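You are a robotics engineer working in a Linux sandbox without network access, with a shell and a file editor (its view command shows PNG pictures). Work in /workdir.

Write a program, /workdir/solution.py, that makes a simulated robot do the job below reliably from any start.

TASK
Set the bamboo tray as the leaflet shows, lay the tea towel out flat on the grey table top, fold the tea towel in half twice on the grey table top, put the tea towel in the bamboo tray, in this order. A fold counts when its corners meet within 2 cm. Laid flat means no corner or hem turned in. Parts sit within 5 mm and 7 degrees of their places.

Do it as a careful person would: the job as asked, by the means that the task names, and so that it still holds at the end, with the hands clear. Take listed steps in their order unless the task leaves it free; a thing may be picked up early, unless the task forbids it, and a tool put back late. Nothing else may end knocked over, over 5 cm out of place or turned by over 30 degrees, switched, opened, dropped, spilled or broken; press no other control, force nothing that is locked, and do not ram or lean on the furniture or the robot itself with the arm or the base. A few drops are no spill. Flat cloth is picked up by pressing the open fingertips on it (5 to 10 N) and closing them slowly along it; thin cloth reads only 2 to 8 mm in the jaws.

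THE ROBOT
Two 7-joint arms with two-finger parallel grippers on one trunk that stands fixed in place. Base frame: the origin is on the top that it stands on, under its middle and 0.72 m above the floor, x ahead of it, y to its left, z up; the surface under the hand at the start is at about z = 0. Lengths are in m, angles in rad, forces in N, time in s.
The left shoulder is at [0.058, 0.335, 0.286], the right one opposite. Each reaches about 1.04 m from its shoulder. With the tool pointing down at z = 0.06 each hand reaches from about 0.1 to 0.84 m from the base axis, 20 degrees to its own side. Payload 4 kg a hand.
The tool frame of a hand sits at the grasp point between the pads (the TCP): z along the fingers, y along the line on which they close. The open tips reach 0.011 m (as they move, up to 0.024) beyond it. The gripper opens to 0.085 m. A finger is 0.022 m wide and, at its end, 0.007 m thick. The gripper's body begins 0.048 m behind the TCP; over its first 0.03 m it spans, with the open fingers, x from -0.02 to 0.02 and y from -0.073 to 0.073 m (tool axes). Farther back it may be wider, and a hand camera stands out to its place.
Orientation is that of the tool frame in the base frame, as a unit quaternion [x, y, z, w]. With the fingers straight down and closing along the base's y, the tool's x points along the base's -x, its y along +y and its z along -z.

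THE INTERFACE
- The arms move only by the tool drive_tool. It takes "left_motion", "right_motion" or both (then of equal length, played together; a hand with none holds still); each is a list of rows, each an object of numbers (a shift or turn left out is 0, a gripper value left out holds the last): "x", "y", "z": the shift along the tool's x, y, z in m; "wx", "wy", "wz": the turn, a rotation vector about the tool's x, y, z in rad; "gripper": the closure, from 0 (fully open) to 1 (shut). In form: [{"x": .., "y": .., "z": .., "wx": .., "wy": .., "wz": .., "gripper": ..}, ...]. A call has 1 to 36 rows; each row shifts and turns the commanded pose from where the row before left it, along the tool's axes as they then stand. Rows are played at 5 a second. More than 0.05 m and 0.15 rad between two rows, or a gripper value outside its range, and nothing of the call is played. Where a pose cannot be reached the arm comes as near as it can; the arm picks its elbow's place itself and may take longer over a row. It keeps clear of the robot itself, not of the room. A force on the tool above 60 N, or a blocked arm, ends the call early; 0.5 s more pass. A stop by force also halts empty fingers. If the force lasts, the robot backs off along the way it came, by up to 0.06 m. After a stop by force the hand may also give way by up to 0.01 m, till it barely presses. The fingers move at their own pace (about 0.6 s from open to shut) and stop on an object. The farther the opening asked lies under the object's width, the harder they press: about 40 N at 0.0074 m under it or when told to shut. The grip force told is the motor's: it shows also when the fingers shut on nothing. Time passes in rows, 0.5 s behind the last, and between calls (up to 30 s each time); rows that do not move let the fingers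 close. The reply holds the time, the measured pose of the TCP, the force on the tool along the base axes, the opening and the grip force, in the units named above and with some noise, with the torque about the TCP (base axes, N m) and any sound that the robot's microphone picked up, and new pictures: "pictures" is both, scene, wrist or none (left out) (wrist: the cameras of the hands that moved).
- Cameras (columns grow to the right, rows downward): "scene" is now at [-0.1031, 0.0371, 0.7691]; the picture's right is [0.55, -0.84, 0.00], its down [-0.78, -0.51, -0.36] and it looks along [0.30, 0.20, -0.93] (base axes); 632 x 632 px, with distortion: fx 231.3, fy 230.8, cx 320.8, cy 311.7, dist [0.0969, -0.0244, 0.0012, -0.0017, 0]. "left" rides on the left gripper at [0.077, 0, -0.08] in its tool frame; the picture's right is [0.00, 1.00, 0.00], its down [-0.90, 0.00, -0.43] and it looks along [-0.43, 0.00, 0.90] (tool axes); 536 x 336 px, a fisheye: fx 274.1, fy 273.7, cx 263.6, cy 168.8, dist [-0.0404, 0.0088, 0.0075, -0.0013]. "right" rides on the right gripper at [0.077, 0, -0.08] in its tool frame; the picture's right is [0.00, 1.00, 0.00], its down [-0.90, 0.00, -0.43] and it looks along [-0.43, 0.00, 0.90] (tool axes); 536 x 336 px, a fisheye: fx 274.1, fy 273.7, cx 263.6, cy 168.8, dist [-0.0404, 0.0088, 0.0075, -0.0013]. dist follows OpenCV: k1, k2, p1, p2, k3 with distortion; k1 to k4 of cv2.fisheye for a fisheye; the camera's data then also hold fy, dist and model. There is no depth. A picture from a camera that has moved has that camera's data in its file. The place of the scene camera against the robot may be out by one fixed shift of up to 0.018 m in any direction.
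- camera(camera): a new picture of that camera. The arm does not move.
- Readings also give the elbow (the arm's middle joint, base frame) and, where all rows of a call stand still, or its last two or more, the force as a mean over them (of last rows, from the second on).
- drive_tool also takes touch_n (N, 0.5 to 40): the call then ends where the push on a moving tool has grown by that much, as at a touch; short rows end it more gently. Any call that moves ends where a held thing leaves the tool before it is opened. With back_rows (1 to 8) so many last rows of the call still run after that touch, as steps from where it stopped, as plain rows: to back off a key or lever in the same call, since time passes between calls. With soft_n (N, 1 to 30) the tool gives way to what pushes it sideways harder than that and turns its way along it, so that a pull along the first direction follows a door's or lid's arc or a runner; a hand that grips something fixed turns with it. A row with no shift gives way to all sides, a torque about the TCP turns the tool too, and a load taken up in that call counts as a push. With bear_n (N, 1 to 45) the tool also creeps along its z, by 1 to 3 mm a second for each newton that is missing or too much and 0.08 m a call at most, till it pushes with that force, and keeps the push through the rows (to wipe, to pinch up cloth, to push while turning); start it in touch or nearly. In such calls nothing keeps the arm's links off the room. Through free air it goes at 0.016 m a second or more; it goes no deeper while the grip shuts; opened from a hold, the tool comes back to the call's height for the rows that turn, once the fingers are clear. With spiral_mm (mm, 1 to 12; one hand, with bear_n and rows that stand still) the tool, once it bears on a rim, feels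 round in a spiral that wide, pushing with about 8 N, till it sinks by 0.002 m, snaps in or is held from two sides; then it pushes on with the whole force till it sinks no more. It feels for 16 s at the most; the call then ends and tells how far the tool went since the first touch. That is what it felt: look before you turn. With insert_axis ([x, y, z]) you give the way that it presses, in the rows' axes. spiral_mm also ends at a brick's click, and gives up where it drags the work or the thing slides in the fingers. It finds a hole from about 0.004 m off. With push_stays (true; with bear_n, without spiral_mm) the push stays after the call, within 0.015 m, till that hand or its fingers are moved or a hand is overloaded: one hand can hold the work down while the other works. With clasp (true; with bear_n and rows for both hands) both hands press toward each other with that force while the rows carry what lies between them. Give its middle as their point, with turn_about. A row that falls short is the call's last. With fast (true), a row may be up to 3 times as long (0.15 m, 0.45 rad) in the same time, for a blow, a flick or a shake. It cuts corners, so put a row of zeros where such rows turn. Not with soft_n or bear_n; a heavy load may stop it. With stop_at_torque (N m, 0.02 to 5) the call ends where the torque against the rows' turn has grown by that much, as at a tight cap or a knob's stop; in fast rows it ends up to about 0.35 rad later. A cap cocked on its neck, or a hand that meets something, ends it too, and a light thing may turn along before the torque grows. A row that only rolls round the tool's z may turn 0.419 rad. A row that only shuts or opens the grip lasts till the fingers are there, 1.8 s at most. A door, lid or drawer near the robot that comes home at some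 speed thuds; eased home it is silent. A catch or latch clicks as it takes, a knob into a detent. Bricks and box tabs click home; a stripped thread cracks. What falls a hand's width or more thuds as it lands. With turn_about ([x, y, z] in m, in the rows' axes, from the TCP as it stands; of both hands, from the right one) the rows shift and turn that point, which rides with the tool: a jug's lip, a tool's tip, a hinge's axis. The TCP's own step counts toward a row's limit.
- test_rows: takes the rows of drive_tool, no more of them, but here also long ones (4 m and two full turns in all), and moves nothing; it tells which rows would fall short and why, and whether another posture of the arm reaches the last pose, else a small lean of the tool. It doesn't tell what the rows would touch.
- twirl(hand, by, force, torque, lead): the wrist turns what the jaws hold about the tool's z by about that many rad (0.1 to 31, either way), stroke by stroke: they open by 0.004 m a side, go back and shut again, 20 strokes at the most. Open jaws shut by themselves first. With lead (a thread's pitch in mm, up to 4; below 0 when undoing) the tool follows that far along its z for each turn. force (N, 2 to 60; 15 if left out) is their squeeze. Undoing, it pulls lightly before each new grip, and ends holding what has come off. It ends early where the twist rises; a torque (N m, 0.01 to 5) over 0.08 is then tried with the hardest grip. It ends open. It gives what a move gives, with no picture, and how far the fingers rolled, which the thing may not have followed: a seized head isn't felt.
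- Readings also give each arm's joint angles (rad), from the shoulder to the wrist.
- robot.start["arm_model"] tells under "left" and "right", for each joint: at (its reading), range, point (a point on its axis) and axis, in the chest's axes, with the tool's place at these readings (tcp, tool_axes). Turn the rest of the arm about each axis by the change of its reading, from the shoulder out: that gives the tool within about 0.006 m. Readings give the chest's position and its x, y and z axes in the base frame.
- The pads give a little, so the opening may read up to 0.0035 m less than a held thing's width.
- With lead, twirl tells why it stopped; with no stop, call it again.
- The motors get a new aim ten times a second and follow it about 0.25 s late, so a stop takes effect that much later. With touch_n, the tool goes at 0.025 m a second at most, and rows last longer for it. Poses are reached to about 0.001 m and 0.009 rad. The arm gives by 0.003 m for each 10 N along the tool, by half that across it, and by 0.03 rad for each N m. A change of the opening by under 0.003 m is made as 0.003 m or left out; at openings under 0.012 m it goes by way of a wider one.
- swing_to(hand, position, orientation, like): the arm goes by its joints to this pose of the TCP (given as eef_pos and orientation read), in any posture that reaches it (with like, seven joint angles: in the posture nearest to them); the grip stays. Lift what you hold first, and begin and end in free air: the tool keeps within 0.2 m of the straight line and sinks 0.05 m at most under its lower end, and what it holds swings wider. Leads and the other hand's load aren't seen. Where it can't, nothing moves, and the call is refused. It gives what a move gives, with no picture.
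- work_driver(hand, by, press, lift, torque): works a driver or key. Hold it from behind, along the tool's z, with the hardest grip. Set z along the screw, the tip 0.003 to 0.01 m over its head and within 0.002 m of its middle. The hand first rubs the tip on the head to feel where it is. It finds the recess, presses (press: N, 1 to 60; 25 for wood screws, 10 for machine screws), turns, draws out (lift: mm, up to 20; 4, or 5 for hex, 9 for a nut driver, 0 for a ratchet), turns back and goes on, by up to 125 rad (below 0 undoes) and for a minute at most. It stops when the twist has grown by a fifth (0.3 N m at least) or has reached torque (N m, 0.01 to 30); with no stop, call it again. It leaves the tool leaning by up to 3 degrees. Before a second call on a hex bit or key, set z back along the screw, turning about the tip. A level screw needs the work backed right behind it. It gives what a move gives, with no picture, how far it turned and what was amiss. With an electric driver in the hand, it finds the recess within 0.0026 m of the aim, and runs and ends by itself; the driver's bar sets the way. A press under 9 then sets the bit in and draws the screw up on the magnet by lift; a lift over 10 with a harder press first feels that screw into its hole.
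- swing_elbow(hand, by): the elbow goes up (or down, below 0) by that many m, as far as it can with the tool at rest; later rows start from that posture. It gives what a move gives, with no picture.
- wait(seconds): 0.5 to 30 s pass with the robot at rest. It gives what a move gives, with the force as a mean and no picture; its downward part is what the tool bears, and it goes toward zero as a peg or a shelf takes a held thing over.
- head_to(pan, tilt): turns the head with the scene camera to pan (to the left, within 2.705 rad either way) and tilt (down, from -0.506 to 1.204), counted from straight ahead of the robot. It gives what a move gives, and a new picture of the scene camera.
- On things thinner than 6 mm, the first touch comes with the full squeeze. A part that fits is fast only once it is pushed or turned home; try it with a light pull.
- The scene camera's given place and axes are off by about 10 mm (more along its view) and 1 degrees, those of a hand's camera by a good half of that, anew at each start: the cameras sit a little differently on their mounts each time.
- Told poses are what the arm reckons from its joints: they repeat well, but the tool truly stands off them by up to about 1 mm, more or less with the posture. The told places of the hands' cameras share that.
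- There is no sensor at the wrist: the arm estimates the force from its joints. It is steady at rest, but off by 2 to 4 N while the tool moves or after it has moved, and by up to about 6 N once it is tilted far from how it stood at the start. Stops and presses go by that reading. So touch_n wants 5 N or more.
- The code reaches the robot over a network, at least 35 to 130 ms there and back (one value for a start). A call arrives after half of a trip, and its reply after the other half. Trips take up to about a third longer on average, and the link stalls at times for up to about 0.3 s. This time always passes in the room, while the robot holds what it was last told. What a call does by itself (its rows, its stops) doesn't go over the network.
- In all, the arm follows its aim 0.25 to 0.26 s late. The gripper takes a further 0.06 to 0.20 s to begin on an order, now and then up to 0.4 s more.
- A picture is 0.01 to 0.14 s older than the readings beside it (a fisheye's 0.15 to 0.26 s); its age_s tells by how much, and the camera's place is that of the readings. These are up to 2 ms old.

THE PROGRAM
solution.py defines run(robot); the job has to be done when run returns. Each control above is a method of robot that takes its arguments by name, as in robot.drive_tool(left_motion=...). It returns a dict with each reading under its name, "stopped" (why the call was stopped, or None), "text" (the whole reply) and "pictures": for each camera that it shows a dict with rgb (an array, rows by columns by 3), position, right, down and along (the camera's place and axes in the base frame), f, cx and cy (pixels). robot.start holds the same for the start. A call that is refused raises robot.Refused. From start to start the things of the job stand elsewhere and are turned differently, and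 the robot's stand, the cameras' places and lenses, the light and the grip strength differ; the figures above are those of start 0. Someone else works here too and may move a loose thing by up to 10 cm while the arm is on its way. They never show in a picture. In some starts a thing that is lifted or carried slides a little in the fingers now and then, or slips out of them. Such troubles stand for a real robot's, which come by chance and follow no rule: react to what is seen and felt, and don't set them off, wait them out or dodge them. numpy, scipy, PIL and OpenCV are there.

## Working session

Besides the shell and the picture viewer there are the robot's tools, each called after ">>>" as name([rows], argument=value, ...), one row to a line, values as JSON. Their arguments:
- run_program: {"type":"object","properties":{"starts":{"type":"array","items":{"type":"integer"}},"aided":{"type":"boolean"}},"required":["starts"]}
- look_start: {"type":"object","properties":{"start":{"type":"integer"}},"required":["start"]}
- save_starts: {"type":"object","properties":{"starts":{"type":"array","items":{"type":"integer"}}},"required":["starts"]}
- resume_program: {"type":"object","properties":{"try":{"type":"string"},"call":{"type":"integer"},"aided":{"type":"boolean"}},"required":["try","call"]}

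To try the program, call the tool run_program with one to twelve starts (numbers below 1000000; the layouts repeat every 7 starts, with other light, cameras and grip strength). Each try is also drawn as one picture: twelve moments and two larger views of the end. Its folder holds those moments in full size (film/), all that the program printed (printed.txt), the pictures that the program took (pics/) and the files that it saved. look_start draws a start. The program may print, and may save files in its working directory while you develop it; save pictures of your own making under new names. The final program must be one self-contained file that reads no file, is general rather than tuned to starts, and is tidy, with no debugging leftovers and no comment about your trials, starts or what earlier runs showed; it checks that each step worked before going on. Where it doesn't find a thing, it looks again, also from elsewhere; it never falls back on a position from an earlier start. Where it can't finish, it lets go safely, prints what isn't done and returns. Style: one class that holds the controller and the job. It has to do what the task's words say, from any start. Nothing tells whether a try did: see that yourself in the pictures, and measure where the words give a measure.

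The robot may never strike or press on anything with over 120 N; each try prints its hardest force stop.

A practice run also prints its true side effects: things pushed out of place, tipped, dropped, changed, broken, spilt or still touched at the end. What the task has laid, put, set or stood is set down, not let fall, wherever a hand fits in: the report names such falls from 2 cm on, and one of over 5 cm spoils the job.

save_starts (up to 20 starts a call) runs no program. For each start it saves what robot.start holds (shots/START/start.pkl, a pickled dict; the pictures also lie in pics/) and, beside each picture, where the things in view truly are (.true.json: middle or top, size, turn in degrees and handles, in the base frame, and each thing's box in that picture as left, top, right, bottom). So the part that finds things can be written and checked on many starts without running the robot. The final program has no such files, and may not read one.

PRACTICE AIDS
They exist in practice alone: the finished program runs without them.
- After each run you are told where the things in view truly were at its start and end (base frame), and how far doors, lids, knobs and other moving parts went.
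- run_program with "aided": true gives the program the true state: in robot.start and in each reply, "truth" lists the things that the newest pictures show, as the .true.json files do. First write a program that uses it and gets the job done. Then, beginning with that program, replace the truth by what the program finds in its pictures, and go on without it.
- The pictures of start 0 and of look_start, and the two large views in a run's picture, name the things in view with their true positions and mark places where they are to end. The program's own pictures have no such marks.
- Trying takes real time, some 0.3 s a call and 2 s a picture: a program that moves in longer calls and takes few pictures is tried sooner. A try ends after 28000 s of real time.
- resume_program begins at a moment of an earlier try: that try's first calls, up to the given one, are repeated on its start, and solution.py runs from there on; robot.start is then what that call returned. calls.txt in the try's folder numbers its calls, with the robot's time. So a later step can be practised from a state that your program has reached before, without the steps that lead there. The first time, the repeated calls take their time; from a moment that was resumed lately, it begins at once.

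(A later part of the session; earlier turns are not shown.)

```bash
cd /workdir; cat src/50_cloth* src/55_spread*
```

```text
    # ------------------------------------------------------------------ seeing the towel

    def towel_map(self, view, centre, half, z=0.003):
        """The table round the centre from above: its points, their redness and their brightness."""
        points = self.grid(centre, half, self.PIXEL)
        colours = np.log((self.sample(view, self.lifted(points, z)) + 10) / (self.table_colour(view) + 10))
        red = ndimage.gaussian_filter(np.minimum(colours @ [1, -2.5, 1.5], colours @ [1, -1, 0]), 0.8)
        smooth = ndimage.gaussian_filter(np.nan_to_num(red), 1)
        peaks = (smooth == ndimage.maximum_filter(smooth, 9)) & (smooth > 0.3)
        if peaks.sum() < 3:
            return None
        level = np.percentile(red[peaks & np.isfinite(red)], 70)
        weights = np.maximum(smooth - 0.45 * level, 0)
        sums = [ndimage.uniform_filter(weights * part, 7) for part in (points[..., 0], points[..., 1], 1)]
        peaks &= smooth > 0.55 * level
        towel = dict(points=points, red=red, light=colours[..., 2],
                     dots=np.column_stack([part[peaks] / sums[2][peaks] for part in sums[:2]]))
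        self.trace_stripes(towel)
        towel["lattice"] = self.lattice(towel)
        return towel

    def map_values(self, towel, layer, points):
        columns, rows = np.moveaxis((points - towel["points"][0, 0]) / self.PIXEL, -1, 0)
        return ndimage.map_coordinates(towel[layer], [rows, columns], order=1, cval=np.nan)

    def trace_stripes(self, towel):
        """Adds to the map the four stripes of each crossing, which of them end at a hem, and the towel's area."""
        dots, radii = towel["dots"], np.arange(0.0, 0.062, 0.001)
        fan = self.heading(np.radians(np.arange(0, 360, 4)))
        rays = self.map_values(towel, "red", dots[:, None, None] + fan[:, None] * radii[:, None])
        lines = np.nan_to_num(rays[..., 10:30]).clip(0, 0.2).sum(-1).reshape(-1, 2, 45).sum(1)
        first = lines.argmax(1)
        across = first[:, None] + np.arange(16, 30)
        second = first + 16 + np.take_along_axis(lines, across % 45, 1).argmax(1)
        picks = np.column_stack([first, second, first + 45, second + 45]) % 90
        ways, rays = fan[picks], np.take_along_axis(rays, picks[..., None], 1)
        limit = max(0.03, 0.5 * np.percentile(np.nan_to_num(rays[..., 20]), 65))
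        lengths = radii[np.argmax(~(rays > limit) | (radii == radii[-1]), -1)]

        ends = dots[:, None] + ways * lengths[..., None]
        patch = self.grid(np.zeros(2), 0.008, 0.004).reshape(-1, 2)
        beyond = self.map_values(towel, "red", (ends + 0.016 * ways)[:, :, None] + patch).max(-1)
        free = (lengths > 0.007) & (lengths < 0.033) & (beyond < 1.2 * limit)
        owners, outward = np.nonzero(free)[0], ways[free]
        offsets = dots[owners] - dots[owners, None]
        beside = (np.abs(np.linalg.norm(offsets, axis=-1) - self.PITCH) < 0.01) & (outward @ outward.T > 0.85) \
            & (np.abs((offsets * outward).sum(-1)) < 0.016) & (np.abs(lengths[free] - lengths[free][:, None]) < 0.008)
        hems = np.full(free.shape, -1)
        hems[free] = connected_components(beside, directed=False)[1]
        for hem in np.unique(hems[free]):
            if np.median(np.abs(lengths[hems == hem][:, None] - self.MARGINS).min(1)) > 0.003:
                hems[hems == hem] = -1

        near = np.linalg.norm(towel["points"][:, :, None] - dots, axis=-1).min(-1) < 0.06
        stripes = ndimage.binary_opening(near & (towel["red"] > limit))
        apart = ndimage.distance_transform_edt(~stripes) * self.PIXEL > 0.025
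        area = ndimage.binary_fill_holes(ndimage.distance_transform_edt(~apart) * self.PIXEL > 0.025)
        towel.update(ways=ways, lengths=lengths, hems=hems, stripes=stripes, area=area)

    def hem_points(self, towel):
        """For each stripe that ends at a hem: a point to pinch it at, the way out, and the hem's number.

        Fourth comes how many stripes show on both hems of the corner that the stripe is next to, if any;
        there the point keeps its distance from the other hem, too.
        """
        hems = towel["hems"]
        counts = np.bincount(hems.ravel() + 1)[hems + 1] * (hems >= 0)
        dots, arms = np.nonzero(counts > 1)
        ahead, beside = (towel["ways"] * ((counts > 1) * (towel["lengths"] - inset - self.deeper))[..., None]
                         for inset in (0.016, 0.022))
        points = towel["dots"][dots] + ahead[dots, arms] + beside[dots, arms - 1] + beside[dots, arms - 3]
        corners = np.minimum(counts[dots, arms], np.maximum(counts[dots, arms - 1], counts[dots, arms - 3]))
        return points, towel["ways"][dots, arms], hems[dots, arms], corners

    def crossings_beside(self, towel, hem):
        """The row of crossings next to a hem, as far as it shows, also where the hem lies on another layer."""
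        dots, ways = towel["dots"], towel["ways"]
        row = np.argwhere(towel["hems"] == hem).tolist()
        for dot, arm in row:
            for side in (1, 3):
                gaps = np.linalg.norm(dots - dots[dot] - self.PITCH * ways[dot, arm - side], axis=1)
                likeness = ways[gaps.argmin()] @ ways[dot, arm]
                beside = [gaps.argmin(), likeness.argmax()]
                if gaps.min() < 0.009 and likeness.max() > 0.96 and beside not in row:
                    row.append(beside)
        return dots[[dot for dot, _ in row]]

    def rim_points(self, towel):
        """Points a little inside the towel's outline."""
        outline = max(self.outlines(towel["area"]), key=len)
        points = towel["points"][outline[::5, 0, 1], outline[::5, 0, 0]]
        return points + (0.014 + 1.5 * self.deeper) * self.heading(self.bearing(points.mean(0) - points))

    def towel_axes(self, towel):
        """Unit vectors along the stripes: the first near the table edge's direction, the second pointing inward."""
        turns = np.exp(4j * (self.bearing(towel["ways"]) - self.edge[0]))
        return self.heading(self.edge[0] + np.angle(turns.sum()) / 4 + np.array([0, np.pi / 2]))

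    def lattice(self, towel):
        """The top layer's crossings as an array, in their order along the towel's axes; NaN where one doesn't show."""
        dots, axes = towel["dots"], self.towel_axes(towel)
        drooping = self.on_table(dots)[:, 1] < 0.002
        queue = [np.linalg.norm(dots - dots.mean(0), axis=1).argmin()]
        cells = {queue[0]: (0, 0)}
        for dot in queue:
            for step in ((1, 0), (0, 1), (-1, 0), (0, -1)):
                way = step @ axes + towel["ways"][dot, np.argmax(towel["ways"][dot] @ (step @ axes))]
                gaps = np.linalg.norm(dots - dots[dot] - self.PITCH * way / np.linalg.norm(way), axis=1)
                if gaps.min() < 0.009 and gaps.argmin() not in cells and not drooping[gaps.argmin()]:
                    cells[gaps.argmin()] = np.add(cells[dot], step)
                    queue.append(gaps.argmin())
        cells = np.array(list(cells.values()))
        lattice = np.full((*np.ptp(cells, axis=0) + 1, 2), np.nan)
        lattice[tuple((cells - cells.min(0)).T)] = dots[queue]
        return lattice

    def lattice_point(self, lattice, cell):
        """Where the cloth lies at these lattice coordinates, going by the crossings near them."""
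        cells = np.argwhere(np.isfinite(lattice[..., 0]))
        weights = 1 / (0.5 + np.linalg.norm(cells - cell, axis=1)[:, None]) ** 2
        terms = np.column_stack([np.ones(len(cells)), cells - cell])
        return np.linalg.lstsq(terms * weights, lattice[tuple(cells.T)] * weights, rcond=None)[0][0]

    def stripe_ends(self, towel, axis, end):
        """How far the stripes run on beyond the lattice's low (0) or high (1) end of this axis, in any layer."""
        rows = np.moveaxis(towel["lattice"], axis, 0)[::1 - 2 * end]
        outer, inner = (np.array([self.lattice_point(rows, (row, k)) for k in range(rows.shape[1])]) for row in (0, 1))
        ways, radii = self.heading(self.bearing(outer - inner))[:, None], np.arange(0, 0.07, 0.001)
        rays = np.max([self.map_values(towel, "red", outer[:, None] + ways * radii[:, None] + self.turned(ways, np.pi / 2) * aside)
                       for aside in np.linspace(-0.012, 0.012, 7)], axis=0)
        red = rays > 0.5 * np.nanmedian(self.map_values(towel, "red", (outer + inner) / 2))
        return radii[np.argmin(ndimage.grey_closing(red, (1, 7)) & (radii < radii[-1]), 1)]

    def margins(self, towel):
        """How far the hems lie beyond the outer crossings: for each of the towel's axes, backward and forward."""
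        return np.array([[np.median(self.stripe_ends(towel, axis, end)) for end in (0, 1)] for axis in (0, 1)])

    @staticmethod
    def face_up(margins):
        """Which face of the towel shows, 1 or -1, going by how its wide margins follow each other round it."""
        return np.sign(np.prod(np.diff(margins)))

    def towel_corners(self, towel, margins):
        """The corners of the top layer, indexed by the low (0) or high (1) end of each of the towel's axes."""
        lattice = towel["lattice"]
        cells = margins / self.PITCH * [-1, 1] + np.outer(np.subtract(lattice.shape[:2], 1), [0, 1])
        return np.array([[self.lattice_point(lattice, (x, y)) for y in cells[1]] for x in cells[0]])

    def lies_open(self, towel):
        """Whether nearly all crossings show in their lattice."""
        if towel is None:
            return False
        shown = np.isfinite(towel["lattice"][..., 0])
        return sorted(shown.shape) == sorted(self.LATTICE) and shown.sum() >= shown.size - 2

    def turned_in(self, towel):
        """How much is missing from the open towel's hems where that is most, and from each of its corners."""
        margins = self.margins(towel)
        hems = [margins[axis, end] - self.stripe_ends(towel, axis, end).min() for axis, end in np.ndindex(2, 2)]
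        hems += list(self.PITCH - margins.sum(1))
        places, steps = self.towel_corners(towel, margins), np.arange(-0.006, 0.03, 0.001)
        corners = np.zeros((2, 2))
        for ends in np.ndindex(2, 2):
            line = places[ends] + np.outer(steps, (1 - 2 * np.array(ends)) @ self.towel_axes(towel))
            light, red = (self.map_values(towel, layer, line) for layer in ("light", "red"))
            bare = (np.abs(light[4:] - light[:-4]) < 0.06) & (red[4:] < 0.15) & (steps[4:] < steps[-1])
            corners[ends] = steps[4 + bare.argmin()]
        self.note('missing',np.array(hems)*1e3,corners.ravel()*1e3)
        return max(hems), corners

    def towel_bounds(self, towel):
        """The towel's axes, and the least and the greatest coordinates along them that any layer reaches."""
        axes = self.towel_axes(towel)
        return axes, *np.percentile(towel["points"][towel["stripes"]] @ axes.T, (0.2, 99.8), axis=0)

    def stick_out(self, towel, margins, ends):
        """How far lower layers stand out beyond the top layer's corner at these ends of the towel's axes."""
        ways = self.towel_axes(towel) * (2 * np.array(ends) - 1)[:, None]
        places = towel["points"][towel["stripes"]] @ ways.T
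        near = np.linalg.norm(places - places[places.sum(1).argmax()], axis=1) < 0.06
        gaps = np.percentile(places[near], 99, axis=0) - ways @ self.towel_corners(towel, margins)[ends]
        # The lattice may have run on over a lower layer, by a whole pitch.
        return np.linalg.norm(np.maximum((gaps + 0.012) % self.PITCH - 0.012, 0))

    def is_folded(self, towel, size, margins, corners, allowed, slack):
        """Whether the folded towel has this size, and its layers meet at these corners."""
        if towel is None or min(towel["lattice"].shape[:2]) < 3:
            return False
        _, low, high = self.towel_bounds(towel)
        gap = max(self.stick_out(towel, np.array(margins), ends) for ends in corners)
        self.note('X folded', np.round((high - low - size) * 1e3), np.round(gap * 1e3), towel['lattice'].shape[:2])
        return np.abs(high - low - size).max() < 0.016 + slack and gap < allowed + slack

    # ------------------------------------------------------------------ spreading the towel

    def park(self, *hands):
        """Takes the hands up and out of the way."""
        spots = {"left": self.over(0.68, 0.34, 0.33), "right": self.over(-0.08, -0.26, 0.3, -60)}
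        ways = {}
        for hand in hands:
            pose = self.here(hand)
            ways[hand] = [self.reachable(hand, self.pose(pose, max(pose[2], 0.2), pose[3], pose[4:])), spots[hand]]
        self.follow(ways, opening=0.085)
        for hand in hands:
            if abs(self.state[hand + "_joint angles"][2]) > 0.9:
                self.swing(hand, spots[hand])

    def see_towel(self):
        """The map of the free part of the table, or None if the towel doesn't show there."""
        middle = self.spot(0.31, 0.2)
        if self.on_table(self.here("left"))[0] < 0.6 or self.here("left")[2] < 0.3:
            self.park("left")
        self.rise("right", 0.15)
        self.move("right", self.viewpoint("right", self.lifted(middle, 0), 0.385, self.edge[0]), opening=0.085)
        return self.towel_map(self.look("right"), middle, 0.34)

    def can_pinch(self, hand, point, yaw):
        pose = self.reachable(hand, self.pose(point, 0.024, yaw), level=True)
        points = self.hand_points(pose, self.PINCH + self.deeper)
        off_board = np.abs(self.turned(points[points[:, 2] < 0.01, :2] - self.board[:2], -self.board[2])) > self.BOARD + 0.005
        return self.on_table(point)[1] > 0.012 and off_board.any(1).all() and self.clearance(points) > 0.006 \
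            and self.posture(hand, pose) is not None

    def pinch(self, poses, opening):
        """Presses the open fingertips on the cloth and closes them slowly along it.

        False if a hand has none; the next pinch is then wider, and farther in from the hem.
        """
        def at(*heights):
            return {hand: [self.reachable(hand, self.pose(pose, z, pose[3]), level=z < 0.1) for z in heights]
                    for hand, pose in poses.items()}

        opening += self.deeper
        self.follow(at(0.2, 0.07, 0.038), opening=opening)
        self.follow(at(self.tip_reach(opening) + 0.004), step=0.004, touch_n=5)
        closing = [{"gripper": self.closure(width)} for width in np.linspace(opening, 0, 1 + round(opening / 0.0095))[1:]]
        self.drive({hand: [{}] * 3 + closing + [{}] for hand in poses}, bear_n=8)
        self.follow({hand: [self.raised(self.here(hand), 0.008)] for hand in poses})
        caught = all(self.has_cloth(hand) for hand in poses)
        self.deeper = 0.0 if caught else min(self.deeper + 0.008, 0.024)
        if not caught:
            self.let_go(list(poses))
        return caught

    def has_cloth(self, hand):
        return 0.0012 < self.width(hand) < 0.03

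    def let_go(self, hands, opening=0.04):
        """Opens the fingers a little and draws them back along their length."""
        self.set_opening(hands, opening, rows=2)
        self.follow({hand: [self.here(hand) - np.r_[0.05 * self.tool_axes(self.here(hand))[:, 2], 0, 0, 0]]
                     for hand in hands}, step=0.02)

    def comb_out(self, hands, forward, ahead=0.032, higher=0.0):
        """Lets go just above the table; the rear fingers brush the pinched parts forward and press them flat."""
        starts = {hand: self.here(hand) for hand in hands}
        tips = {hand: pose[:2] + self.tip_reach(0) * self.tool_axes(pose)[:2, 2] for hand, pose in starts.items()}

        def at(*way):
            return {hand: [self.reachable(hand, self.pose(tips[hand] + by * forward, 0.035 + up, pose[3]), level=True)
                           for by, up in way] for hand, pose in starts.items()}

        self.mark('SUB held%d' % len(hands))
        self.set_opening(hands, 0.03, rows=3)
        self.mark('SUB open%d' % len(hands))
        self.follow(at((0, higher), (ahead, higher), (ahead, 0)), step=0.01)
        self.mark('SUB comb%d' % len(hands))
        self.drive({hand: [{}] * 6 for hand in hands}, bear_n=8)
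        self.follow(at((ahead, 0.05)), step=0.02)

    def iron(self, corner, outward):
        """Holds the cloth with one fingertip and strokes the other out over the corner, which opens and flattens it."""
        anchor = corner - 0.088 * outward
        reach = self.bearing(anchor - self.foot("right"))
        yaw = reach + self.wrap(2 * (self.bearing(outward) + np.pi / 2 - reach)) / 2
        lean = self.reachable("right", self.pose(anchor + 0.04 * outward, 0.02, yaw), level=True)[4:]

        def at(width, z):
            rise = np.interp(width, (0.05, 0.057, 0.072, 0.08), (0, 0.012, 0.006, 0))
            pose = self.pose(anchor, 0, yaw, lean + np.arcsin(rise / width) * outward)
            _, sideways, down = self.tool_axes(pose).T
            sideways = sideways * np.sign(sideways[:2] @ outward)
            return np.r_[self.lifted(anchor, z) + (width / 2 + 0.0035) * sideways - self.tip_reach(width) * down, pose[3:]]

        widths = list(takewhile(lambda width: self.clearance(self.hand_points(at(width, 0), width)) > 0,
                                np.linspace(0.03, 0.085, 17)[1:]))
        if not widths:
            return
        self.move("right", self.reachable("right", at(0.03, 0.07)), at(0.03, 0.008), opening=0.03)
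        self.drive({"right": [{}] * 7}, bear_n=6)
        z = self.here("right")[2] - at(0.03, 0)[2]
        self.move("right", *(at(width, z) for width in widths), opening=widths[-1], gradually=True, bear_n=6)
        self.rise("right", 0.08)

    def trail(self, hand):
        """Lays the towel that hangs from one hand across the free table, so that it trails behind the hand."""
        pose = self.here(hand)
        way = [(0.15, 0.02, 0.41), (0.18, 0.05, 0.36), (0.31, 0.21, 0.2), (0.42, 0.36, 0.036)]
        way = [self.pose(pose, max(pose[2], 0.3), pose[3], pose[4:])] + [self.over(*place, -37) for place in way]
        self.move(hand, *(self.reachable(hand, pose, level=pose[2] < 0.1) for pose in way), step=0.03)
        self.let_go([hand], 0.03)

    def search_towel(self):
        """The map of the towel, wherever it lies on the table."""
        self.park("right")
        self.rise("left", 0.25)
        for along, inward in ((0.89, 0.4), (0.85, 0.15), (0.6, 0.25), (0.85, 0.6), (0.3, 0.3), (0.1, 0.3)):
            target = self.spot(along, inward)
            towel = self.towel_map(self.look_at("left", self.lifted(target, 0), 0.27, self.edge[0]), target, 0.3)
            if towel is not None and len(towel["dots"]) > 5:
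                return towel
        raise RuntimeError("the tea towel was not found")

    def draw_out(self, towel):
        """Takes the towel by its plainest corner, or else far from where it was held, and trails it across the table."""
        middle = towel["dots"].mean(0)
        grips = [(0.1 * corner, point, self.bearing(way) - np.pi / 2)
                 for point, way, _, corner in zip(*self.hem_points(towel)) if corner > 2]
        grips += [(0.5 * min(np.linalg.norm(point - place) for place in self.held or [middle]), point, self.bearing(middle - point))
                  for point in self.rim_points(towel)]
        for _, point, yaw in sorted(grips, key=lambda grip: -grip[0] - 0.02 * self.random.random()):
            yaw += np.pi * (abs(self.wrap(yaw - self.bearing(point - self.foot("left")))) > 2.7)
            if self.can_pinch("left", point, yaw):
                break
        else:
            raise RuntimeError("the tea towel lies out of reach")
        self.note('draw',self.on_table(point))
        self.park("right")
        if self.pinch({"left": self.pose(point, 0, yaw)}, self.PINCH):
            along, inward = self.on_table(middle)
            way = [self.pose(point, 0.1, yaw), self.pose((point + middle) / 2, 0.3, yaw)]
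            if along > 0.5:
                way += [self.over(along - 0.02, inward - 0.05, 0.48, -37), self.over(along - 0.07, 0.18, 0.49, -37)]
            self.move("left", *(self.reachable("left", pose) for pose in way + [self.over(0.35, 0.11, 0.49, -37)]))
            self.trail("left")

    def pair(self, middle, z, direction, span, skew):
        """Poses for both hands on a line through the middle, the left one toward the direction, cameras inward."""
        half = span / 2 * self.heading(direction)
        return {"left": self.reachable("left", self.pose(middle + half, z, direction + np.pi + skew), level=z < 0.1),
                "right": self.reachable("right", self.pose(middle - half, z, direction + skew), level=z < 0.1)}

    def follow_pairs(self, *pairs, **options):
        return self.follow({hand: [pair[hand] for pair in pairs] for hand in HANDS}, **options)

    def choose_grips(self, options):
        """Of the scored pairs of points the best that both hands can pinch, or None."""
        slant = self.edge[0] + np.pi / 4
        for score, *points in sorted(options, key=lambda option: -option[0])[:200]:
            right, left = sorted(points, key=lambda point: point @ self.heading(slant))
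            middle, direction, span = (left + right) / 2, self.bearing(left - right), np.linalg.norm(left - right)
            direction, skew = slant + self.wrap(direction - slant), 0.45 * (span < 0.225)
            if span > 0.19 and self.on_table(left)[0] > 0.28 and np.all(np.abs(self.on_table([left, right]) - [0.285, 0.225]) < 0.22) and all(
                    self.can_pinch(hand, pose[:2], pose[3])
                    for hand, pose in self.pair(middle, 0.024, direction, span, skew).items()):
                self.note('grips',score,self.on_table(middle),np.degrees(direction-self.edge[0]),span)
                return middle, direction, span, skew
        return None

    def hem_grips(self, towel):
        """Grips at the ends of the longest stretch of one hem, or None.

        A hem may run on over another layer to the end of the outline; where its row of crossings doesn't show, it
        counts for less. Hems toward the table's edge and the tray are liked best: the towel is then laid down turned
        over, which bends the pinched creases back.
        """
        (points, ways, hems, corners), rim = self.hem_points(towel), self.rim_points(towel)
        options = []
        for hem in np.unique(hems):
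            own, way = points[hems == hem], self.heading(self.bearing(ways[hems == hem].sum(0)))
            along, middle = self.turned(way, np.pi / 2), own.mean(0)
            row = self.crossings_beside(towel, hem) @ along
            grips = [(point, -0.5 * abs((point - middle) @ way)) for point in rim[np.abs((rim - middle) @ way) < 0.03]]
            grips += [(point, 0.12 * (corner > 1)) for point, corner in zip(own, corners[hems == hem])]
            liking = 0.03 * way @ self.heading(self.edge[0] - np.pi / 4)
            for (first, bonus), (second, other_bonus) in combinations(grips, 2):
                stretch = np.sort([first @ along, second @ along])
                unseen = max(row.min() - stretch[0], 0) + max(stretch[1] - row.max(), 0)
                if 0.19 < np.ptp(stretch) < 0.35 and unseen < 0.6 * np.ptp(stretch):
                    score = np.ptp(stretch) - 0.5 * unseen + bonus + other_bonus + liking
                    options.append((score + 0.01 * self.random.random(), first, second))
        return self.choose_grips(options)

    def diagonal_grips(self, towel):
        """Grips at two opposite corners, or None unless the towel's outline is long enough to reach from one to the other."""
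        options = [(np.linalg.norm(first - second), first, second) for first, second in combinations(self.rim_points(towel), 2)]
        return self.choose_grips([option for option in options if option[0] > 0.33])

    def sweep(self, end, direction, span, skew, sense, way, **combing):
        """Lays down what hangs from both hands, going by way of these distances before the end and these heights.

        False where one hand has lost its hold, so that the other had to trail the towel.
        """
        forward = sense * self.heading(direction + np.pi / 2)
        if all(self.has_cloth(hand) for hand in HANDS):
            poses = (self.pair(end - back * forward, z, direction, span, skew) for back, z in way)
            self.follow_pairs(*poses, step=0.025)
        holders = [hand for hand in HANDS if self.has_cloth(hand)]
        if len(holders) == 2 and self.here("left")[2] < 0.06:
            self.comb_out(HANDS, forward, **combing)
            return True
        idle = [hand for hand in HANDS if hand not in holders[:1]]
        self.let_go(idle)
        self.park(*idle)
        for hand in holders[:1]:
            self.trail(hand)
        return False

    def lay_out(self, middle, direction, span, skew):
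        """Lifts the pinched towel with both hands, pulls it taut between them and lays it down behind them.

        Held by a hem, it is drawn in over the table's edge, which combs out the low hem.
        False if it has ended up trailing from one hand.
        """
        centre, slant = self.spot(0.283, 0.198), self.edge[0] + np.pi / 4
        self.follow_pairs(self.pair(middle, 0.12, direction, span - 0.006, skew),
                          self.pair((middle + centre) / 2, 0.28, (direction + slant) / 2, span - 0.006, skew),
                          self.pair(centre, 0.39, slant, span - 0.006, skew))
        if all(self.has_cloth(hand) for hand in HANDS):
            self.follow_pairs(self.pair(centre, 0.39, slant, 0.43, skew), step=0.0013, touch_n=5)
        span = np.linalg.norm(self.here("left")[:2] - self.here("right")[:2]) - 0.005
        self.note('span',span,self.width('left'),self.width('right'))
        if span > 0.35:
            return self.sweep(centre, slant, span, skew, 1,
                              [(0.25, 0.39), (0.25, 0.27), (0.17, 0.21), (0.085, 0.135), (0.04, 0.085), (0, 0.034)])
        along, inward, z = min(0.308, 0.466 - span / 2), 0.32, 0.225
        if span < 0.275:
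            along, inward, z = max(0.305, 0.435 - span / 2), 0.37, 0.305
        return self.sweep(self.spot(along, inward), self.edge[0], span, skew, 1,
                          [(inward + 0.05, 0.39), (inward + 0.05, z), (inward - 0.11, z), (0.06, 0.075), (0, 0.036)])

    def lies_ready(self, towel):
        """Whether the towel lies open on the free table, with its long sides along the table's edge."""
        if not self.lies_open(towel):
            return False
        along, inward = self.on_table(self.towel_corners(towel, self.margins(towel))).T
        self.note('ready',along,inward)
        return 0.1 < along.min() < along.max() < 0.502 and 0 < inward.min() < inward.max() < 0.4 \
            and np.ptp(along) > np.ptp(inward) + 0.04

    def spread_towel(self):
        """Picks the towel up and lays it down till it lies flat; gives its map.

        It is turned to the face on which its corners curl less, so that it also takes its creases one way only.
        When laying no longer brings more of its crossings to light, it is drawn out anew by another part.
        """
        most, idle, allowed = 0, 0, 0.012
        for _ in range(40):
            towel = self.see_towel()
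            self.mark('SEEN')
            if self.lies_ready(towel) and (self.face_up(self.margins(towel)) > 0 or idle > 3):
                hems, corners = self.turned_in(towel)
                if max(hems, corners.max()) < 0.035:
                    places = self.towel_corners(towel, self.margins(towel))
                    for ends in np.ndindex(2, 2):
                        if ends[1] or corners[ends] > 0.005:
                            self.iron(places[ends], (2 * np.array(ends) - 1) @ self.towel_axes(towel) / np.sqrt(2))
                    towel = self.see_towel()
                    self.mark('IRONED')
                    if self.lies_open(towel) and max(map(np.max, self.turned_in(towel))) < allowed:
                        return towel
                    allowed = min(allowed + 0.002, 0.02)
            shown = 0 if towel is None else len(towel["dots"])
            grips = None
            if shown <= 5:
                towel = self.search_towel()
            elif most == 0:
                grips = self.diagonal_grips(towel) or self.hem_grips(towel)
            elif shown > most + 3 or idle < (2 if shown < 48 else 8):
                grips = self.hem_grips(towel)
            if grips is None:
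                self.draw_out(towel)
                most = 0
            elif self.pinch(self.pair(grips[0], 0.024, *grips[1:]), self.PINCH):
                idle = 1 if shown > most + 3 else idle + 1
                most = max(most, shown) if self.lay_out(*grips) else 0
            self.held = [self.here(hand)[:2] for hand in HANDS if self.here(hand)[2] < 0.15]
        raise RuntimeError("the tea towel could not be laid flat")
```

```bash
cd /workdir; cat src/60_fold* src/80_job* src/90_run* src/40_board* src/30_tray*
```

```text
    # ------------------------------------------------------------------ folding the towel

    def fold_lengthwise(self, towel, margins):
        """Lifts the towel's long middle line with both hands till the halves hang together, and lays them down turned.

        Hanging skews the weave toward the corners with equal margins; the pinch is set askew to make up for that.
        """
        right, left = self.towel_corners(towel, margins).mean(1)
        middle, direction, span = (left + right) / 2, self.bearing(left - right), np.linalg.norm(left - right) - 0.06
        middle += 0.0045 * self.heading(direction + np.pi / 2)
        skew = -0.38 * self.face_up(margins)
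        if not self.pinch(self.pair(middle, 0.024, direction, span, skew), 0.055):
            return False
        self.follow_pairs(self.pair(middle, 0.19, direction, span, 0), step=0.02)
        self.follow_pairs(self.pair(self.spot(0.26, 0.18), 0.19, self.edge[0] + np.pi / 4, span, 0), step=0.025)
        way = [(0.23, 0.19), (0.23, 0.158), (0.17, 0.135), (0.11, 0.11), (0.04, 0.065), (0, 0.034)]
        return self.sweep(self.spot(0.398, 0.19), self.edge[0] + np.pi / 2, span, 0, -1, way, ahead=0.014, higher=0.018)

    def tipped(self, point, z, way, lean):
        """A pose for the right hand, tipped by lean degrees along the way, with the fingers closing along it."""
        return self.pose(point, z, self.bearing(way) - np.pi / 2, np.radians(lean) * way)

    def grip_overhang(self, point, way, opening):
        """Grips all layers where the towel stands out over the table's edge, on the line through this point.

        The lower fingertip feels for the edge and stays close to it while the fingers shut, to scoop up what droops.
        """
        def at(tips, z, lean, width):
            reach = self.tip_reach(width) * np.sin(np.radians(lean)) - width / 2 * np.cos(np.radians(lean))
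            return self.tipped(self.at_edge(point, way, tips - reach), z, way, lean)

        self.rise("right", 0.12)
        self.move("right", at(-0.09, 0.12, 45, opening), at(-0.05, 0.015, 78, opening), opening=opening)
        z = max(0.0065, opening / 2 - 0.0195)
        self.move("right", at(-0.003, z, 78, opening), step=0.012)
        self.move("right", at(0.007, z, 78, opening), step=0.002, touch_n=7)
        felt = self.on_table(self.here("right"))[1] - self.on_table(at(0, z, 78, opening))[1]
        self.note('felt',felt)
        tips = min(felt, 0.0015) - 0.002
        self.move("right", at(tips, z, 78, opening))
        self.move("right", at(tips, 0.0065, 78, 0), step=0.0015, opening=0, gradually=True)
        self.set_opening(["right"], 0)
        if self.has_cloth("right"):
            self.move("right", self.raised(self.here("right"), 0.012))
            return True
        self.set_opening(["right"], opening)
        self.move("right", at(-0.05, 0.012, 78, opening), at(-0.09, 0.12, 45, opening))
        return False

    def at_edge(self, point, way, inward):
        """The point, moved along the way till it is so far in from the table's edge."""
        return point + way * (inward - self.on_table(point)[1]) / (way @ self.heading(self.edge[0] + np.pi / 2))

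    def fold_crosswise(self, strip, margins):
        """Draws the strip's end a little over the table's edge, grips it there and takes it to the other end."""
        overhang, inset = 0.02, 0.058
        for _ in range(3):
            across, lengthwise = self.towel_axes(strip)
            near, far = self.strip_corners(strip, margins)
            end, yaw = near + inset * across, self.bearing(-lengthwise)
            start, goal = (self.pose(place + 0.012 * across + 0.06 * lengthwise, 0, yaw)
                           for place in (end, self.at_edge(end, lengthwise, -overhang)))
            self.slide(start, [goal], 4)
            strip = self.see_towel()
            if strip is None or min(strip["lattice"].shape[:2]) < 3:
                return
            near, far = self.strip_corners(strip, margins)
            lengthwise = self.heading(self.bearing(far - near))
            across = self.turned(lengthwise, -np.pi / 2)
            end = near + inset * across
            self.note('cross',self.on_table(near),self.on_table(far),self.on_table(end))
            if abs(self.on_table(end)[1] + overhang) < 0.006 and self.grip_overhang(end, lengthwise, 0.05):
                break
        else:
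            return
        start = self.here("right")[:2]
        goal = far + (inset + 0.003) * across - (0.037 + (start - near) @ lengthwise) * lengthwise
        way = [(0.05, 0.04, 55), (0.22, 0.08, 15), (0.42, 0.125, -10), (0.64, 0.165, -15), (0.87, 0.125, -15),
               (0.96, 0.07, -10), (1, 0.037, 0)]
        self.move("right", *(self.tipped(start + part * (goal - start), z, lengthwise, lean) for part, z, lean in way), step=0.02)
        self.comb_out(["right"], lengthwise)

    def strip_corners(self, strip, margins):
        """The open corners of the once folded towel, as if its near end didn't droop over the table's edge."""
        unseen = (max(self.LATTICE) - strip["lattice"].shape[1]) * self.PITCH
        return self.towel_corners(strip, margins + [[0, 0], [unseen, 0]])[0]

    def stow(self, packet):
        """Turns the packet's open end over the table's edge, grips it there and draws it into the tray's recess."""
        self.find_tray()
        self.park("left")
        inward = self.heading(self.edge[0] + np.pi / 2)
        axes, low, high = self.towel_bounds(packet)
        half, middle = (high - low)[1] / 2, (low + high) / 2 @ axes
        goal = self.spot(0.27, half - 0.028)
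        way = [self.pose(middle, 0, self.bearing(-axes[1])), self.pose((middle + goal) / 2, 0, self.edge[0])]
        for _ in range(3):
            way += [self.pose(goal + back * inward, 0, self.bearing(inward)) for back in (0.035, 0)]
            self.slide(way[0], way[1:], 4)
            packet = self.see_towel()
            if packet is None:
                return
            (across, lengthwise), low, high = self.towel_bounds(packet)
            self.note('stow',self.on_table(low[1]*lengthwise+high[0]*across),high-low)
            self.mark('TURNED')
            if self.grip_overhang((high[0] - 0.048) * across + low[1] * lengthwise, lengthwise, 0.06):
                break
            way = [self.pose((low + high)[0] / 2 * across + (high[1] - half) * lengthwise, 0, self.bearing(lengthwise))]
        else:
            return
        start = self.here("right")[:2]
        way = self.heading(self.tray[2])
        line = [(0.115, 0.23, 65), (0.105, 0.175, 65), (0.045, 0.16, 65), (-0.035, 0.105, 62), (-0.063, 0.07, 55),
                (-0.086, 0.04, 45)]
        line = [self.tipped(self.on_tray(self.RECESS + [x, -0.015]), z, way, lean) for x, z, lean in line]
        halfway = self.heading(self.bearing(way + lengthwise))
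        if self.move("right", self.tipped(start + 0.015 * lengthwise, 0.08, lengthwise, 70),
                     self.tipped(start + 0.085 * lengthwise, 0.19, lengthwise, 65),
                     self.tipped(self.on_tray(self.RECESS - [0.185, 0.03]), 0.23, halfway, 65), line[0]):
            self.move("right", *line[1:], step=0.02)
        self.let_go(["right"], 0.025)

    def see_recess(self):
        """The map of the tray's recess, or None unless the towel lies all inside the tray."""
        middle = self.on_tray(self.RECESS)
        self.rise("right", 0.2)
        self.move("right", self.viewpoint("right", self.lifted(middle, 0), 0.28, self.tray[2]), opening=0.085)
        towel = self.towel_map(self.look("right"), middle, 0.24, 0.012)
        if towel is None or not towel["stripes"].any():
            return None
        places = np.abs(self.turned(towel["points"][towel["stripes"]] - self.tray[:2], -self.tray[2]))
        self.note('recess',self.TRAY-np.percentile(places, 99.8, axis=0))
        return towel if np.all(np.percentile(places, 99.8, axis=0) < self.TRAY) else None

    def fold_and_stow(self, slack):
        """Takes the towel through all its steps; False as soon as its layers miss each other."""
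        for _ in range(4):
            towel = self.spread_towel()
            margins = self.margins(towel)
            self.mark('FLAT')
            if self.fold_lengthwise(towel, margins):
                break
        (near, far), (back, front) = margins
        width, length = self.PITCH * np.sort(self.LATTICE)
        strip, margins = self.see_towel(), np.array([[front, back], [near, far]])
        self.mark('FOLD1')
        if not self.is_folded(strip, (width / 2, length), margins, [(0, 0), (0, 1)], 0.011, slack):
            return False
        self.fold_crosswise(strip, margins)
        packet = self.see_towel()
        self.mark('FOLD2')
        if not self.is_folded(packet, (width / 2, length / 2), [[back], [near]], [(0, 1)], 0.0155, slack):
            return False
        self.stow(packet)
        packet = self.see_recess()
        self.mark('STOWED')
        return self.is_folded(packet, (length / 2, width / 2), [[near], [back]], [(0, 0)], 0.0135, slack)

    # ------------------------------------------------------------------ the job

    def survey(self):
        """Finds the table's edge and the tray, and calibrates both hand cameras on the tray."""
        view = self.look("scene")
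        if not (self.spot_tray(view) and self.spot_edge(view)):
            raise RuntimeError("the tray or the table's edge was not found")
        self.move("left", self.raised(self.here("left"), 0.05), self.reachable("left", self.over(0.82, 0.36, 0.34)))
        self.calibrate("right", [(-0.1, 0.02, 0.18, -1.6), (0.04, 0.12, 0.13, -0.8), (-0.09, 0.12, 0.13, 0),
                                 (0.02, 0.1, 0.13, 0.9), (-0.14, 0.18, 0.2, 1.7)])
        self.move("right", self.over(0.02, -0.08, 0.3, -45))
        self.calibrate("left", [(0.0, 0.0, 0.18, 1.7), (0.08, 0.11, 0.11, 1.0), (-0.02, 0.11, 0.11, 0),
                                (0.12, 0.04, 0.16, -1.2), (-0.06, 0.11, 0.11, -2.2), (-0.14, 0.08, 0.18, -3.0)])
        self.note('CAL',self.tray,self.mounts['left'],self.mounts['right'])

    def set_tray(self):
        self.search_parts("cup", self.spot(0.3, 0.14))
        for name in self.PARTS:
            self.set_part(name)

    def clear_table(self):
        """Measures the table's edge and slides the empty board out of the way."""
        self.move("left", self.raised(self.here("left"), 0.05), self.reachable("left", self.over(0.75, 0.33, 0.3)))
        views = [self.look_at("right", self.lifted(self.spot(along, 0.08), 0), 0.22, self.edge[0] + 1.5) for along in (0.2, 0.4)]
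        if not self.fit_edge(views):
            raise RuntimeError("the table's edge could not be measured")
        self.board_home = self.board = self.find_board(self.spot(0.28, 0.14))
        self.move_board(np.r_[self.spot(-0.01, 0.125), self.edge[0]])

    def put_board_back(self):
        if self.board_home is not None:
            self.rise("right", 0.2)
            self.board = self.find_board(self.board)
            self.move_board(self.board_home)

    def put_away_towel(self):
        """Spreads, folds and stows the towel; where a step has gone wrong, it begins anew."""
        for slack in (0, 0.001, 0.002, 0.004, 0.008):
            self.draw_out(self.search_towel())
            self.held = [self.here("left")[:2]]
            if self.fold_and_stow(slack):
                return
        raise RuntimeError("the tea towel could not be folded neatly and stowed")

    def check_tray(self):
        """Makes sure that the parts still stand in their places."""
        self.park("right")
        self.rise("left", 0.2)
        self.find_tray()
        middle = self.lifted(self.on_tray(self.WELLS.mean(0)), 0.05)
        views = [self.look_at("left", middle, 0.2, self.tray[2] + turn) for turn in (-1.2, 0.3)]
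        for name in ("lid", "bowl", "jar", "timer"):
            if self.part_near(views, name, self.seat_of(name)) is None:
                raise RuntimeError(f"the {name} no longer stands in its place")

    def stand_down(self):
        """Sets down whatever the hands still hold, and takes them out of the way."""
        for hand in HANDS:
            if self.state[hand + "_grip_force"] > 10 and self.width(hand) > 0.0012:
                pose = self.here(hand)
                self.move(hand, self.pose(pose, 0.02, pose[3], pose[4:]), step=0.005, touch_n=6)
                self.let_go([hand], min(self.width(hand) + 0.03, 0.085))
        if self.edge is not None:
            self.park(*HANDS)

    def attempt(self, undone, *steps):
        """Takes these steps in turn; where one fails, it says what is left undone, and lets go."""
        try:
            for step in steps:
                step()
        except (RuntimeError, self.robot.Refused) as trouble:
            print(f"Not done: {undone} ({trouble}).")
            self.stand_down()
            return False
        return True

    def do_job(self):
        if self.attempt("the tray is not set, nor the tea towel folded and put in it", self.survey, self.set_tray):
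            self.robot.towel = True
            self.attempt("the tea towel is not folded and in the tray", self.clear_table, self.put_away_towel)
            self.attempt("the parts board is not back in its place", self.put_board_back)
            self.attempt("the tray is no longer set", self.check_tray, self.stand_down)


def run(robot):
    TeaTrayJob(robot).do_job()

    # ------------------------------------------------------------------ the parts board

    def slide(self, start, way, force):
        """Sets the right hand's open fingertips on something flat and takes it along through the way's poses."""
        self.move("right", self.raised(start, 0.1), self.raised(start, 0.04), opening=0.085)
        self.move("right", start, step=0.004, touch_n=5)
        self.drive({"right": [{}, {}]}, bear_n=force)
        z = self.here("right")[2]
        self.move("right", *(self.pose(pose, z, pose[3]) for pose in way), step=0.02, bear_n=force)
        self.rise("right", 0.07)

    def find_board(self, expected):
        """The middle and turn of the empty board, which is darker and browner than the table."""
        for distance, turn in ((0.25, -1.4), (0.33, -0.6), (0.33, 0.6)):
            target = self.spot(max(self.on_table(expected)[0], 0.12), 0.14)
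            view = self.look_at("right", self.lifted(target, 0), distance, self.edge[0] + turn)
            points = self.grid(target, 0.36, 0.002)
            colours = self.sample(view, self.lifted(points, self.FLOOR))
            warmth = self.warmth(colours) - self.warmth(self.table_colour(view))
            board = self.best_rectangle((warmth > 0.045) & (warmth < 0.16), points, self.BOARD)
            if board is not None:
                return np.r_[board[:2], self.edge[0] + self.wrap(2 * (board[2] - self.edge[0])) / 2]
        raise RuntimeError("the parts board was not found")

    def move_board(self, goal):
        """Slides the board to the goal (x, y, yaw), by its end that is farther from the robot."""
        for _ in range(4):
            start, end = (self.pose(place[:2] + 0.07 * self.heading(place[2]), 0, place[2]) for place in (self.board, goal))
            self.slide(start, [end], 12)
            self.board = self.find_board(goal)
            self.note('board',self.board,goal)
            if np.linalg.norm(self.board[:2] - goal[:2]) < 0.02 and abs(self.board[2] - goal[2]) < 0.2:
                return
        raise RuntimeError("the parts board could not be slid")

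    # ------------------------------------------------------------------ the tray

    def on_tray(self, points, tray=None):
        tray = self.tray if tray is None else tray
        return tray[:2] + self.turned(points, tray[2])

    def spot_tray(self, view):
        """Finds the tray roughly by its colour, and its end with the wells by their shade."""
        points = self.grid(np.array([0.65, 0.3]), 0.55, 0.003)
        warmth = self.warmth(self.sample(view, self.lifted(points, 0.012)))
        tray = self.best_rectangle(warmth - np.nanpercentile(warmth, 30) > 0.15, points, self.TRAY)
        if tray is None:
            return False

        def likeness(candidate):
            if self.tray is not None:
                return np.cos(candidate[2] - self.tray[2])
            return sum(self.ring_scores([view], self.on_tray(well, candidate), 0.012, self.BLOCK, [radius])[1].max()
                       for well, radius in zip(self.WELLS, self.WELL_RADII))

        self.tray = max((tray, tray + [0, 0, np.pi]), key=likeness)
        return True

    def tray_edges(self, view, reach, wells):
        """Edges of the tray's outline and of the given wells: tray points, normals, camera rays and weights."""
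        position, axes = self.camera_frame(view)
        eye = self.turned(position[:2] - self.tray[:2], -self.tray[2])
        features = []
        for normal in self.heading(np.arange(4) * np.pi / 2):
            side = normal * self.TRAY + np.outer(np.linspace(-0.9, 0.9, 25), self.turned(normal, np.pi / 2) * self.TRAY)
            top = np.where(side[:, 1] > 0.07, self.BLOCK, self.RIM) * ((eye - side) @ normal < 0)
            features.append((side, top, np.tile(normal, (25, 1)), lambda colours: -self.warmth(colours), 0.15))
        circle = self.heading(np.arange(40) * np.pi / 20)
        for well in wells:
            features.append((self.WELLS[well] + self.WELL_RADII[well] * circle, self.BLOCK, circle, self.brightness, 1))
        edges = []
        for points, z, normals, shade, weight in features:
            found, clear = self.edge_points(view, shade, self.lifted(self.on_tray(points), z),
                                            self.turned(normals, self.tray[2]), reach)
            weights = weight / np.linalg.norm(found - position, axis=1)
            edges.append(np.column_stack([self.lifted(points, z), normals, (found - position) @ axes, weights])[clear])
        return np.split(np.vstack(edges), [3, 5, 8], axis=1)

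    def fit_tray(self, views, wells, calibrate=False):
        """Fits the tray's place, and if asked the camera's mount, to its edges; False if they don't agree."""
        camera = views[0]["camera"]

        def misses(values, edges):
            parts = []
            for view, (points, normals, rays, weights) in zip(views, edges):
                position, axes = self.camera_frame(view, values[3:] if calibrate else None)
                rays = rays @ axes.T
                found = position[:2] + rays[:, :2] * (points[:, 2:] - position[2]) / rays[:, 2:]
                offsets = self.turned(found - values[:2], -values[2]) - points[:, :2]
                parts.append((offsets * normals).sum(1) * weights[:, 0])
            return np.concatenate(parts + [0.05 * values[3:]])

        for reach in (0.025, 0.012, 0.006, 0.004, 0.003):
            edges = [self.tray_edges(view, reach, wells if reach < 0.01 else ()) for view in views]
            if sum(len(points) for points, *_ in edges) < 25 * len(views):
                return False
            fit = least_squares(misses, np.r_[self.tray, self.mounts[camera] if calibrate else []], args=(edges,),
                                loss="soft_l1", f_scale=reach / 5)
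            self.tray = fit.x[:3]
            if calibrate:
                self.mounts[camera] = fit.x[3:]
        return np.median(np.abs(fit.fun)) < 0.003

    def calibrate(self, hand, sights):
        """Finds how the hand's camera sits on its mount, from views of the empty wells."""
        for _ in range(3):
            self.swing(hand, self.viewpoint(hand, self.lifted(self.tray[:2], 0), 0.28, self.tray[2] - 0.3))
            if self.spot_tray(self.look(hand)):
                views = [self.look_at(hand, self.lifted(self.on_tray(target), self.BLOCK), distance, self.tray[2] + yaw)
                         for *target, distance, yaw in sights]
                if self.fit_tray(views, range(4), calibrate=True):
                    return
            self.mounts[hand] = np.zeros(6)
            self.spot_tray(self.look("scene"))
        raise RuntimeError("the tray's wells could not be measured")

    def find_tray(self, wells=()):
        """Finds the tray anew from above."""
        for distance, turn in ((0.22, -1.2), (0.32, -0.3), (0.32, 1.0), (0.32, -2.0)):
            view = self.look_at("left", self.lifted(self.on_tray([0, 0.02]), 0), distance, self.edge[0] + turn)
            if self.spot_tray(view) and self.fit_tray([view], wells):
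                return
        raise RuntimeError("the tray was not found")
```

```bash
cd /workdir; cat dev/t26.py; python3 dev/t26.py 11 066 | head -80; cat dev/x.sh; cat dev/full.py; cat mk.sh; cat dev/final.py
```

```text
# every lay-out that ended open: the grips before, and the corners after
import sys,re; sys.path.insert(0,'/workdir/dev')
from tv import *
cells=[]
for R in sorted(sum((glob.glob(f'/workdir/runs/{b}_*') for b in sys.argv[2:]),[])):
    L=open(R+'/log.txt').read().split('\n')
    ev=[l for l in L if re.match(r'NOTE (X (shut|open|iron)|grips|span|draw)',l)]
    for i in range(len(ev)-3):
        if ev[i].startswith('NOTE X') and ev[i+1].startswith('NOTE grips') and ev[i+2].startswith('NOTE span') and ev[i+3].startswith('NOTE X'):
            n=int(ev[i].split()[3]); g=[float(x) for x in re.findall(r'-?\d+\.\d+',ev[i+1])]; out=ev[i+3].split()
            if g[4]<0.21 or g[4]>0.345: continue
            j=job(R); j.note=lambda *a:None
            v=load(j,glob.glob(R+f'/p{n:04d}_*.pkl')[0]); c=np.array(v['truth']['tea towel']['own_corners']); op=v['truth']['tea towel']['lies_open']
            # the pinch as it was made
            w=[l for l in L if re.match(r'\d+ drive',l) and n<int(l.split()[0])<n+8 and 'bear_n' in l][0]
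            P=[xy(*[float(x) for x in m]) for m in re.findall(r'[lr]\[(-?[\d.]+), (-?[\d.]+),',w)]; ws=re.findall(r' w(0\.\d+)',w)
            d=j.heading(j.bearing(P[0]-P[1])); txt=''
            for p,h,sg,wd in zip(P,'LR',(1,-1),ws):
                k=np.linalg.norm(c[:,:2]-p,axis=1).argmin(); nn=j.turned(d,-np.pi/2); nn*=np.sign(nn@(p-c[:,:2].mean(0)))
                o=[x for x in out[4:8] if x[0]==str(k)][0] if out[2]=='open' else 'shut '+out[4]
                txt+=f" | {h}{k} along {(c[k,:2]-p)@d*sg*1e3:3.0f} in {(c[k,:2]-p)@nn*1e3:3.0f} z{c[k,2]*1e3:2.0f} w{wd[3:]:3s} -> {o:14s}"
            print('OVER' if nn@j.heading(j.bearing(d)-np.pi/2)>0 else 'SAME',R[-12:].replace('_start',':'),n,op,'g%3.0f %3.0f s%3.0f'%(g[3],g[4]*1e3,float(ev[i+2].split()[2])*1e3),txt)
OVER 066:122 233 0.59 g 80 314 s317  | L2 along  20 in   9 z 1 w029 -> 2*5/4/z14      | R1 along  23 in  11 z 1 w029 -> 1*4/-4/z14    
OVER 066:123 232 0.59 g 81 310 s334  | L2 along  15 in  14 z 1 w019 -> shut 0.89      | R1 along  22 in  14 z 1 w024 -> shut 0.89     
OVER 066:123 249 0.89 g  6 312 s308  | L3 along  18 in  14 z 3 w031 -> 3*17/4/z20     | R0 along  26 in  19 z 1 w024 -> 0*2/-6/z14    
OVER 066:123 266 1.0 g  1 312 s313  | L2 along  23 in   8 z 1 w024 -> 2*5/4/z16      | R1 along  21 in  15 z 1 w024 -> 1*9/-4/z16    
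OVER 066:124 232 0.56 g 73 326 s346  | L2 along   8 in  15 z 8 w028 -> shut 0.82      | R1 along -28 in  20 z 1 w028 -> shut 0.82     
OVER 066:124 249 0.82 g -4 282 s287  | L3 along  19 in  14 z 3 w077 -> 3*27/3/z18     | R0 along  54 in  20 z 7 w031 -> 0*8/-6/z26    
OVER 066:124 266 0.99 g -1 305 s319  | L2 along  22 in  11 z 1 w025 -> 2*5/5/z15      | R1 along  21 in  16 z 1 w028 -> 1*29/-6/z15   
OVER 066:125 232 0.58 g 79 294 s309  | L2 along  12 in  19 z 3 w03  -> shut 0.87      | R1 along  20 in  10 z 1 w019 -> shut 0.87     
OVER 066:125 249 0.87 g  4 311 s317  | L3 along  17 in  14 z 3 w027 -> 3*17/-2/z9     | R0 along  26 in  20 z 1 w027 -> 0*6/-13/z18   
OVER 066:125 266 0.98 g -2 308 s317  | L2 along  23 in  15 z10 w03  -> 2*5/4/z14      | R1 along  24 in  12 z 1 w023 -> 1*13/-9/z19   
OVER 066:126 233 0.59 g 79 313 s322  | L2 along  19 in  11 z 5 w027 -> 2*11/11/z19    | R1 along  22 in  12 z 1 w023 -> 1*5/-4/z13    
OVER 066:127 233 0.59 g 77 310 s311  | L2 along  22 in   1 z 3 w056 -> 2*6/2/z13      | R1 along  22 in  11 z 1 w023 -> 1*6/-4/z16    
OVER 066:128 246 0.61 g 81 299 s323  | L2 along  30 in   6 z 1 w03  -> shut 0.48      | R1 along  20 in  15 z 1 w03  -> shut 0.48     
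OVER 066:128 278 0.48 g 17 268 s359  | L0 along  25 in  11 z 6 w041 -> shut 0.86      | R3 along -10 in  26 z 1 w019 -> shut 0.86     
SAME 066:128 295 0.86 g 30 230 s429  | L0 along  29 in  56 z 1 w022 -> shut 0.58      | R3 along  15 in -56 z 2 w03  -> shut 0.58     
SAME 066:128 313 0.58 g 78 263 s370  | L3 along -22 in -59 z11 w022 -> shut 0.39      | R1 along  54 in  -8 z 4 w015 -> shut 0.39     
OVER 066:128 388 0.76 g 13 243 s248  | L1 along  14 in  12 z12 w03  -> 1*2/-9/z3      | R0 along  20 in  20 z 2 w03  -> 0*1/-3/z15    
OVER 066:128 405 0.97 g 91 302 s306  | L1 along  31 in   8 z 3 w03  -> 1*9/11/z20     | R2 along  20 in  17 z 4 w03  -> 2*4/1/z11     
OVER 066:128 422 1.0 g  4 309 s312  | L0 along  23 in  41 z 1 w022 -> 0*-3/3/z1      | R3 along  21 in  16 z 1 w022 -> 3*5/-1/z13    
OVER 066:129 290 0.59 g 79 306 s304  | L2 along  21 in   5 z 5 w072 -> 2*13/21/z15    | R1 along  22 in  13 z 1 w024 -> 1*7/-4/z15    
OVER 066:131 250 0.58 g 78 304 s292  | L2 along  27 in   4 z 1 w018 -> shut 0.35      | R1 along  22 in  11 z 1 w024 -> shut 0.35     
OVER 066:131 279 0.49 g -7 251 s260  | L2 along  19 in  11 z 1 w028 -> shut 0.87      | R1 along -25 in  35 z 7 w133 -> shut 0.87     
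OVER 066:131 296 0.87 g 88 227 s233  | L2 along  16 in  15 z18 w024 -> 2*7/2/z13      | R3 along  23 in  17 z 1 w028 -> 3*13/-14/z17  
OVER 066:131 313 0.99 g 91 306 s312  | L2 along  19 in  14 z13 w024 -> 2*7/3/z17      | R1 along  24 in  13 z 1 w024 -> 1*5/-6/z15    
OVER 066:132 300 0.56 g 80 302 s318  | L2 along  21 in   7 z 6 w032 -> 2*2/3/z9       | R1 along  18 in  13 z 8 w024 -> 1*6/7/z1      
OVER 066:133 232 0.58 g 76 313 s316  | L2 along  22 in   5 z12 w036 -> 2*1/11/z6      | R1 along  19 in  12 z 1 w024 -> 1*9/-6/z16    
#!/bin/bash
cd /workdir; for d in runs/$1*_start${2:-}*; do echo "== ${d: -8}"; grep -E "NOTE (X|REP|grips|span|draw|felt)|REFUSED" $d/log.txt | grep -v "REP FLAT" | sed -E 's/NOTE (X |REP )?//; s/grips .* \[.*\] ([-0-9]+)[.0-9]* 0\.([0-9]{2}).*/g\1:\2/; s/span 0\.([0-9]{2}).*/s\1/; s/draw.*/draw/; s/shut [0-9]+ 0?//' | tr '\n' ' ' | tr -d ',' | sed -E 's/ (open|iron|FOLD|IRON|STOW|SUB held|TURNED)/\n  \1/g'; echo; done
def run(robot):
    r=Spy(robot); j=r.job=TeaTrayJob(r); END[0]=900; j.do_job(); log('NOTE X done',j.state['time_s'])
#!/bin/bash
# mk.sh [experiment.py]: builds solution.py from src (with the dev harness if an experiment is given)
cd /workdir
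cat src/[0-8]*.py > dev/job.py
if [ -n "$1" ]; then cat dev/job.py dev/harness.py "$1" > solution.py; else python3 dev/final.py; fi
python3 -m py_compile solution.py && date
import re,glob
s=''.join(open(f).read() for f in sorted(glob.glob('/workdir/src/*.py')))
s=re.sub(r"\n    def note\(self.*?\n\n    def mark\(self, tag\):\n        mark\(self, tag\)\n","",s,flags=re.S)
s=''.join(l for l in s.splitlines(True) if not re.match(r"\s*(self\.(note|mark)\(|self\.robot\.towel)",l))
assert 'note(' not in s and 'mark(' not in s
open('/workdir/solution.py','w').write(s)
```

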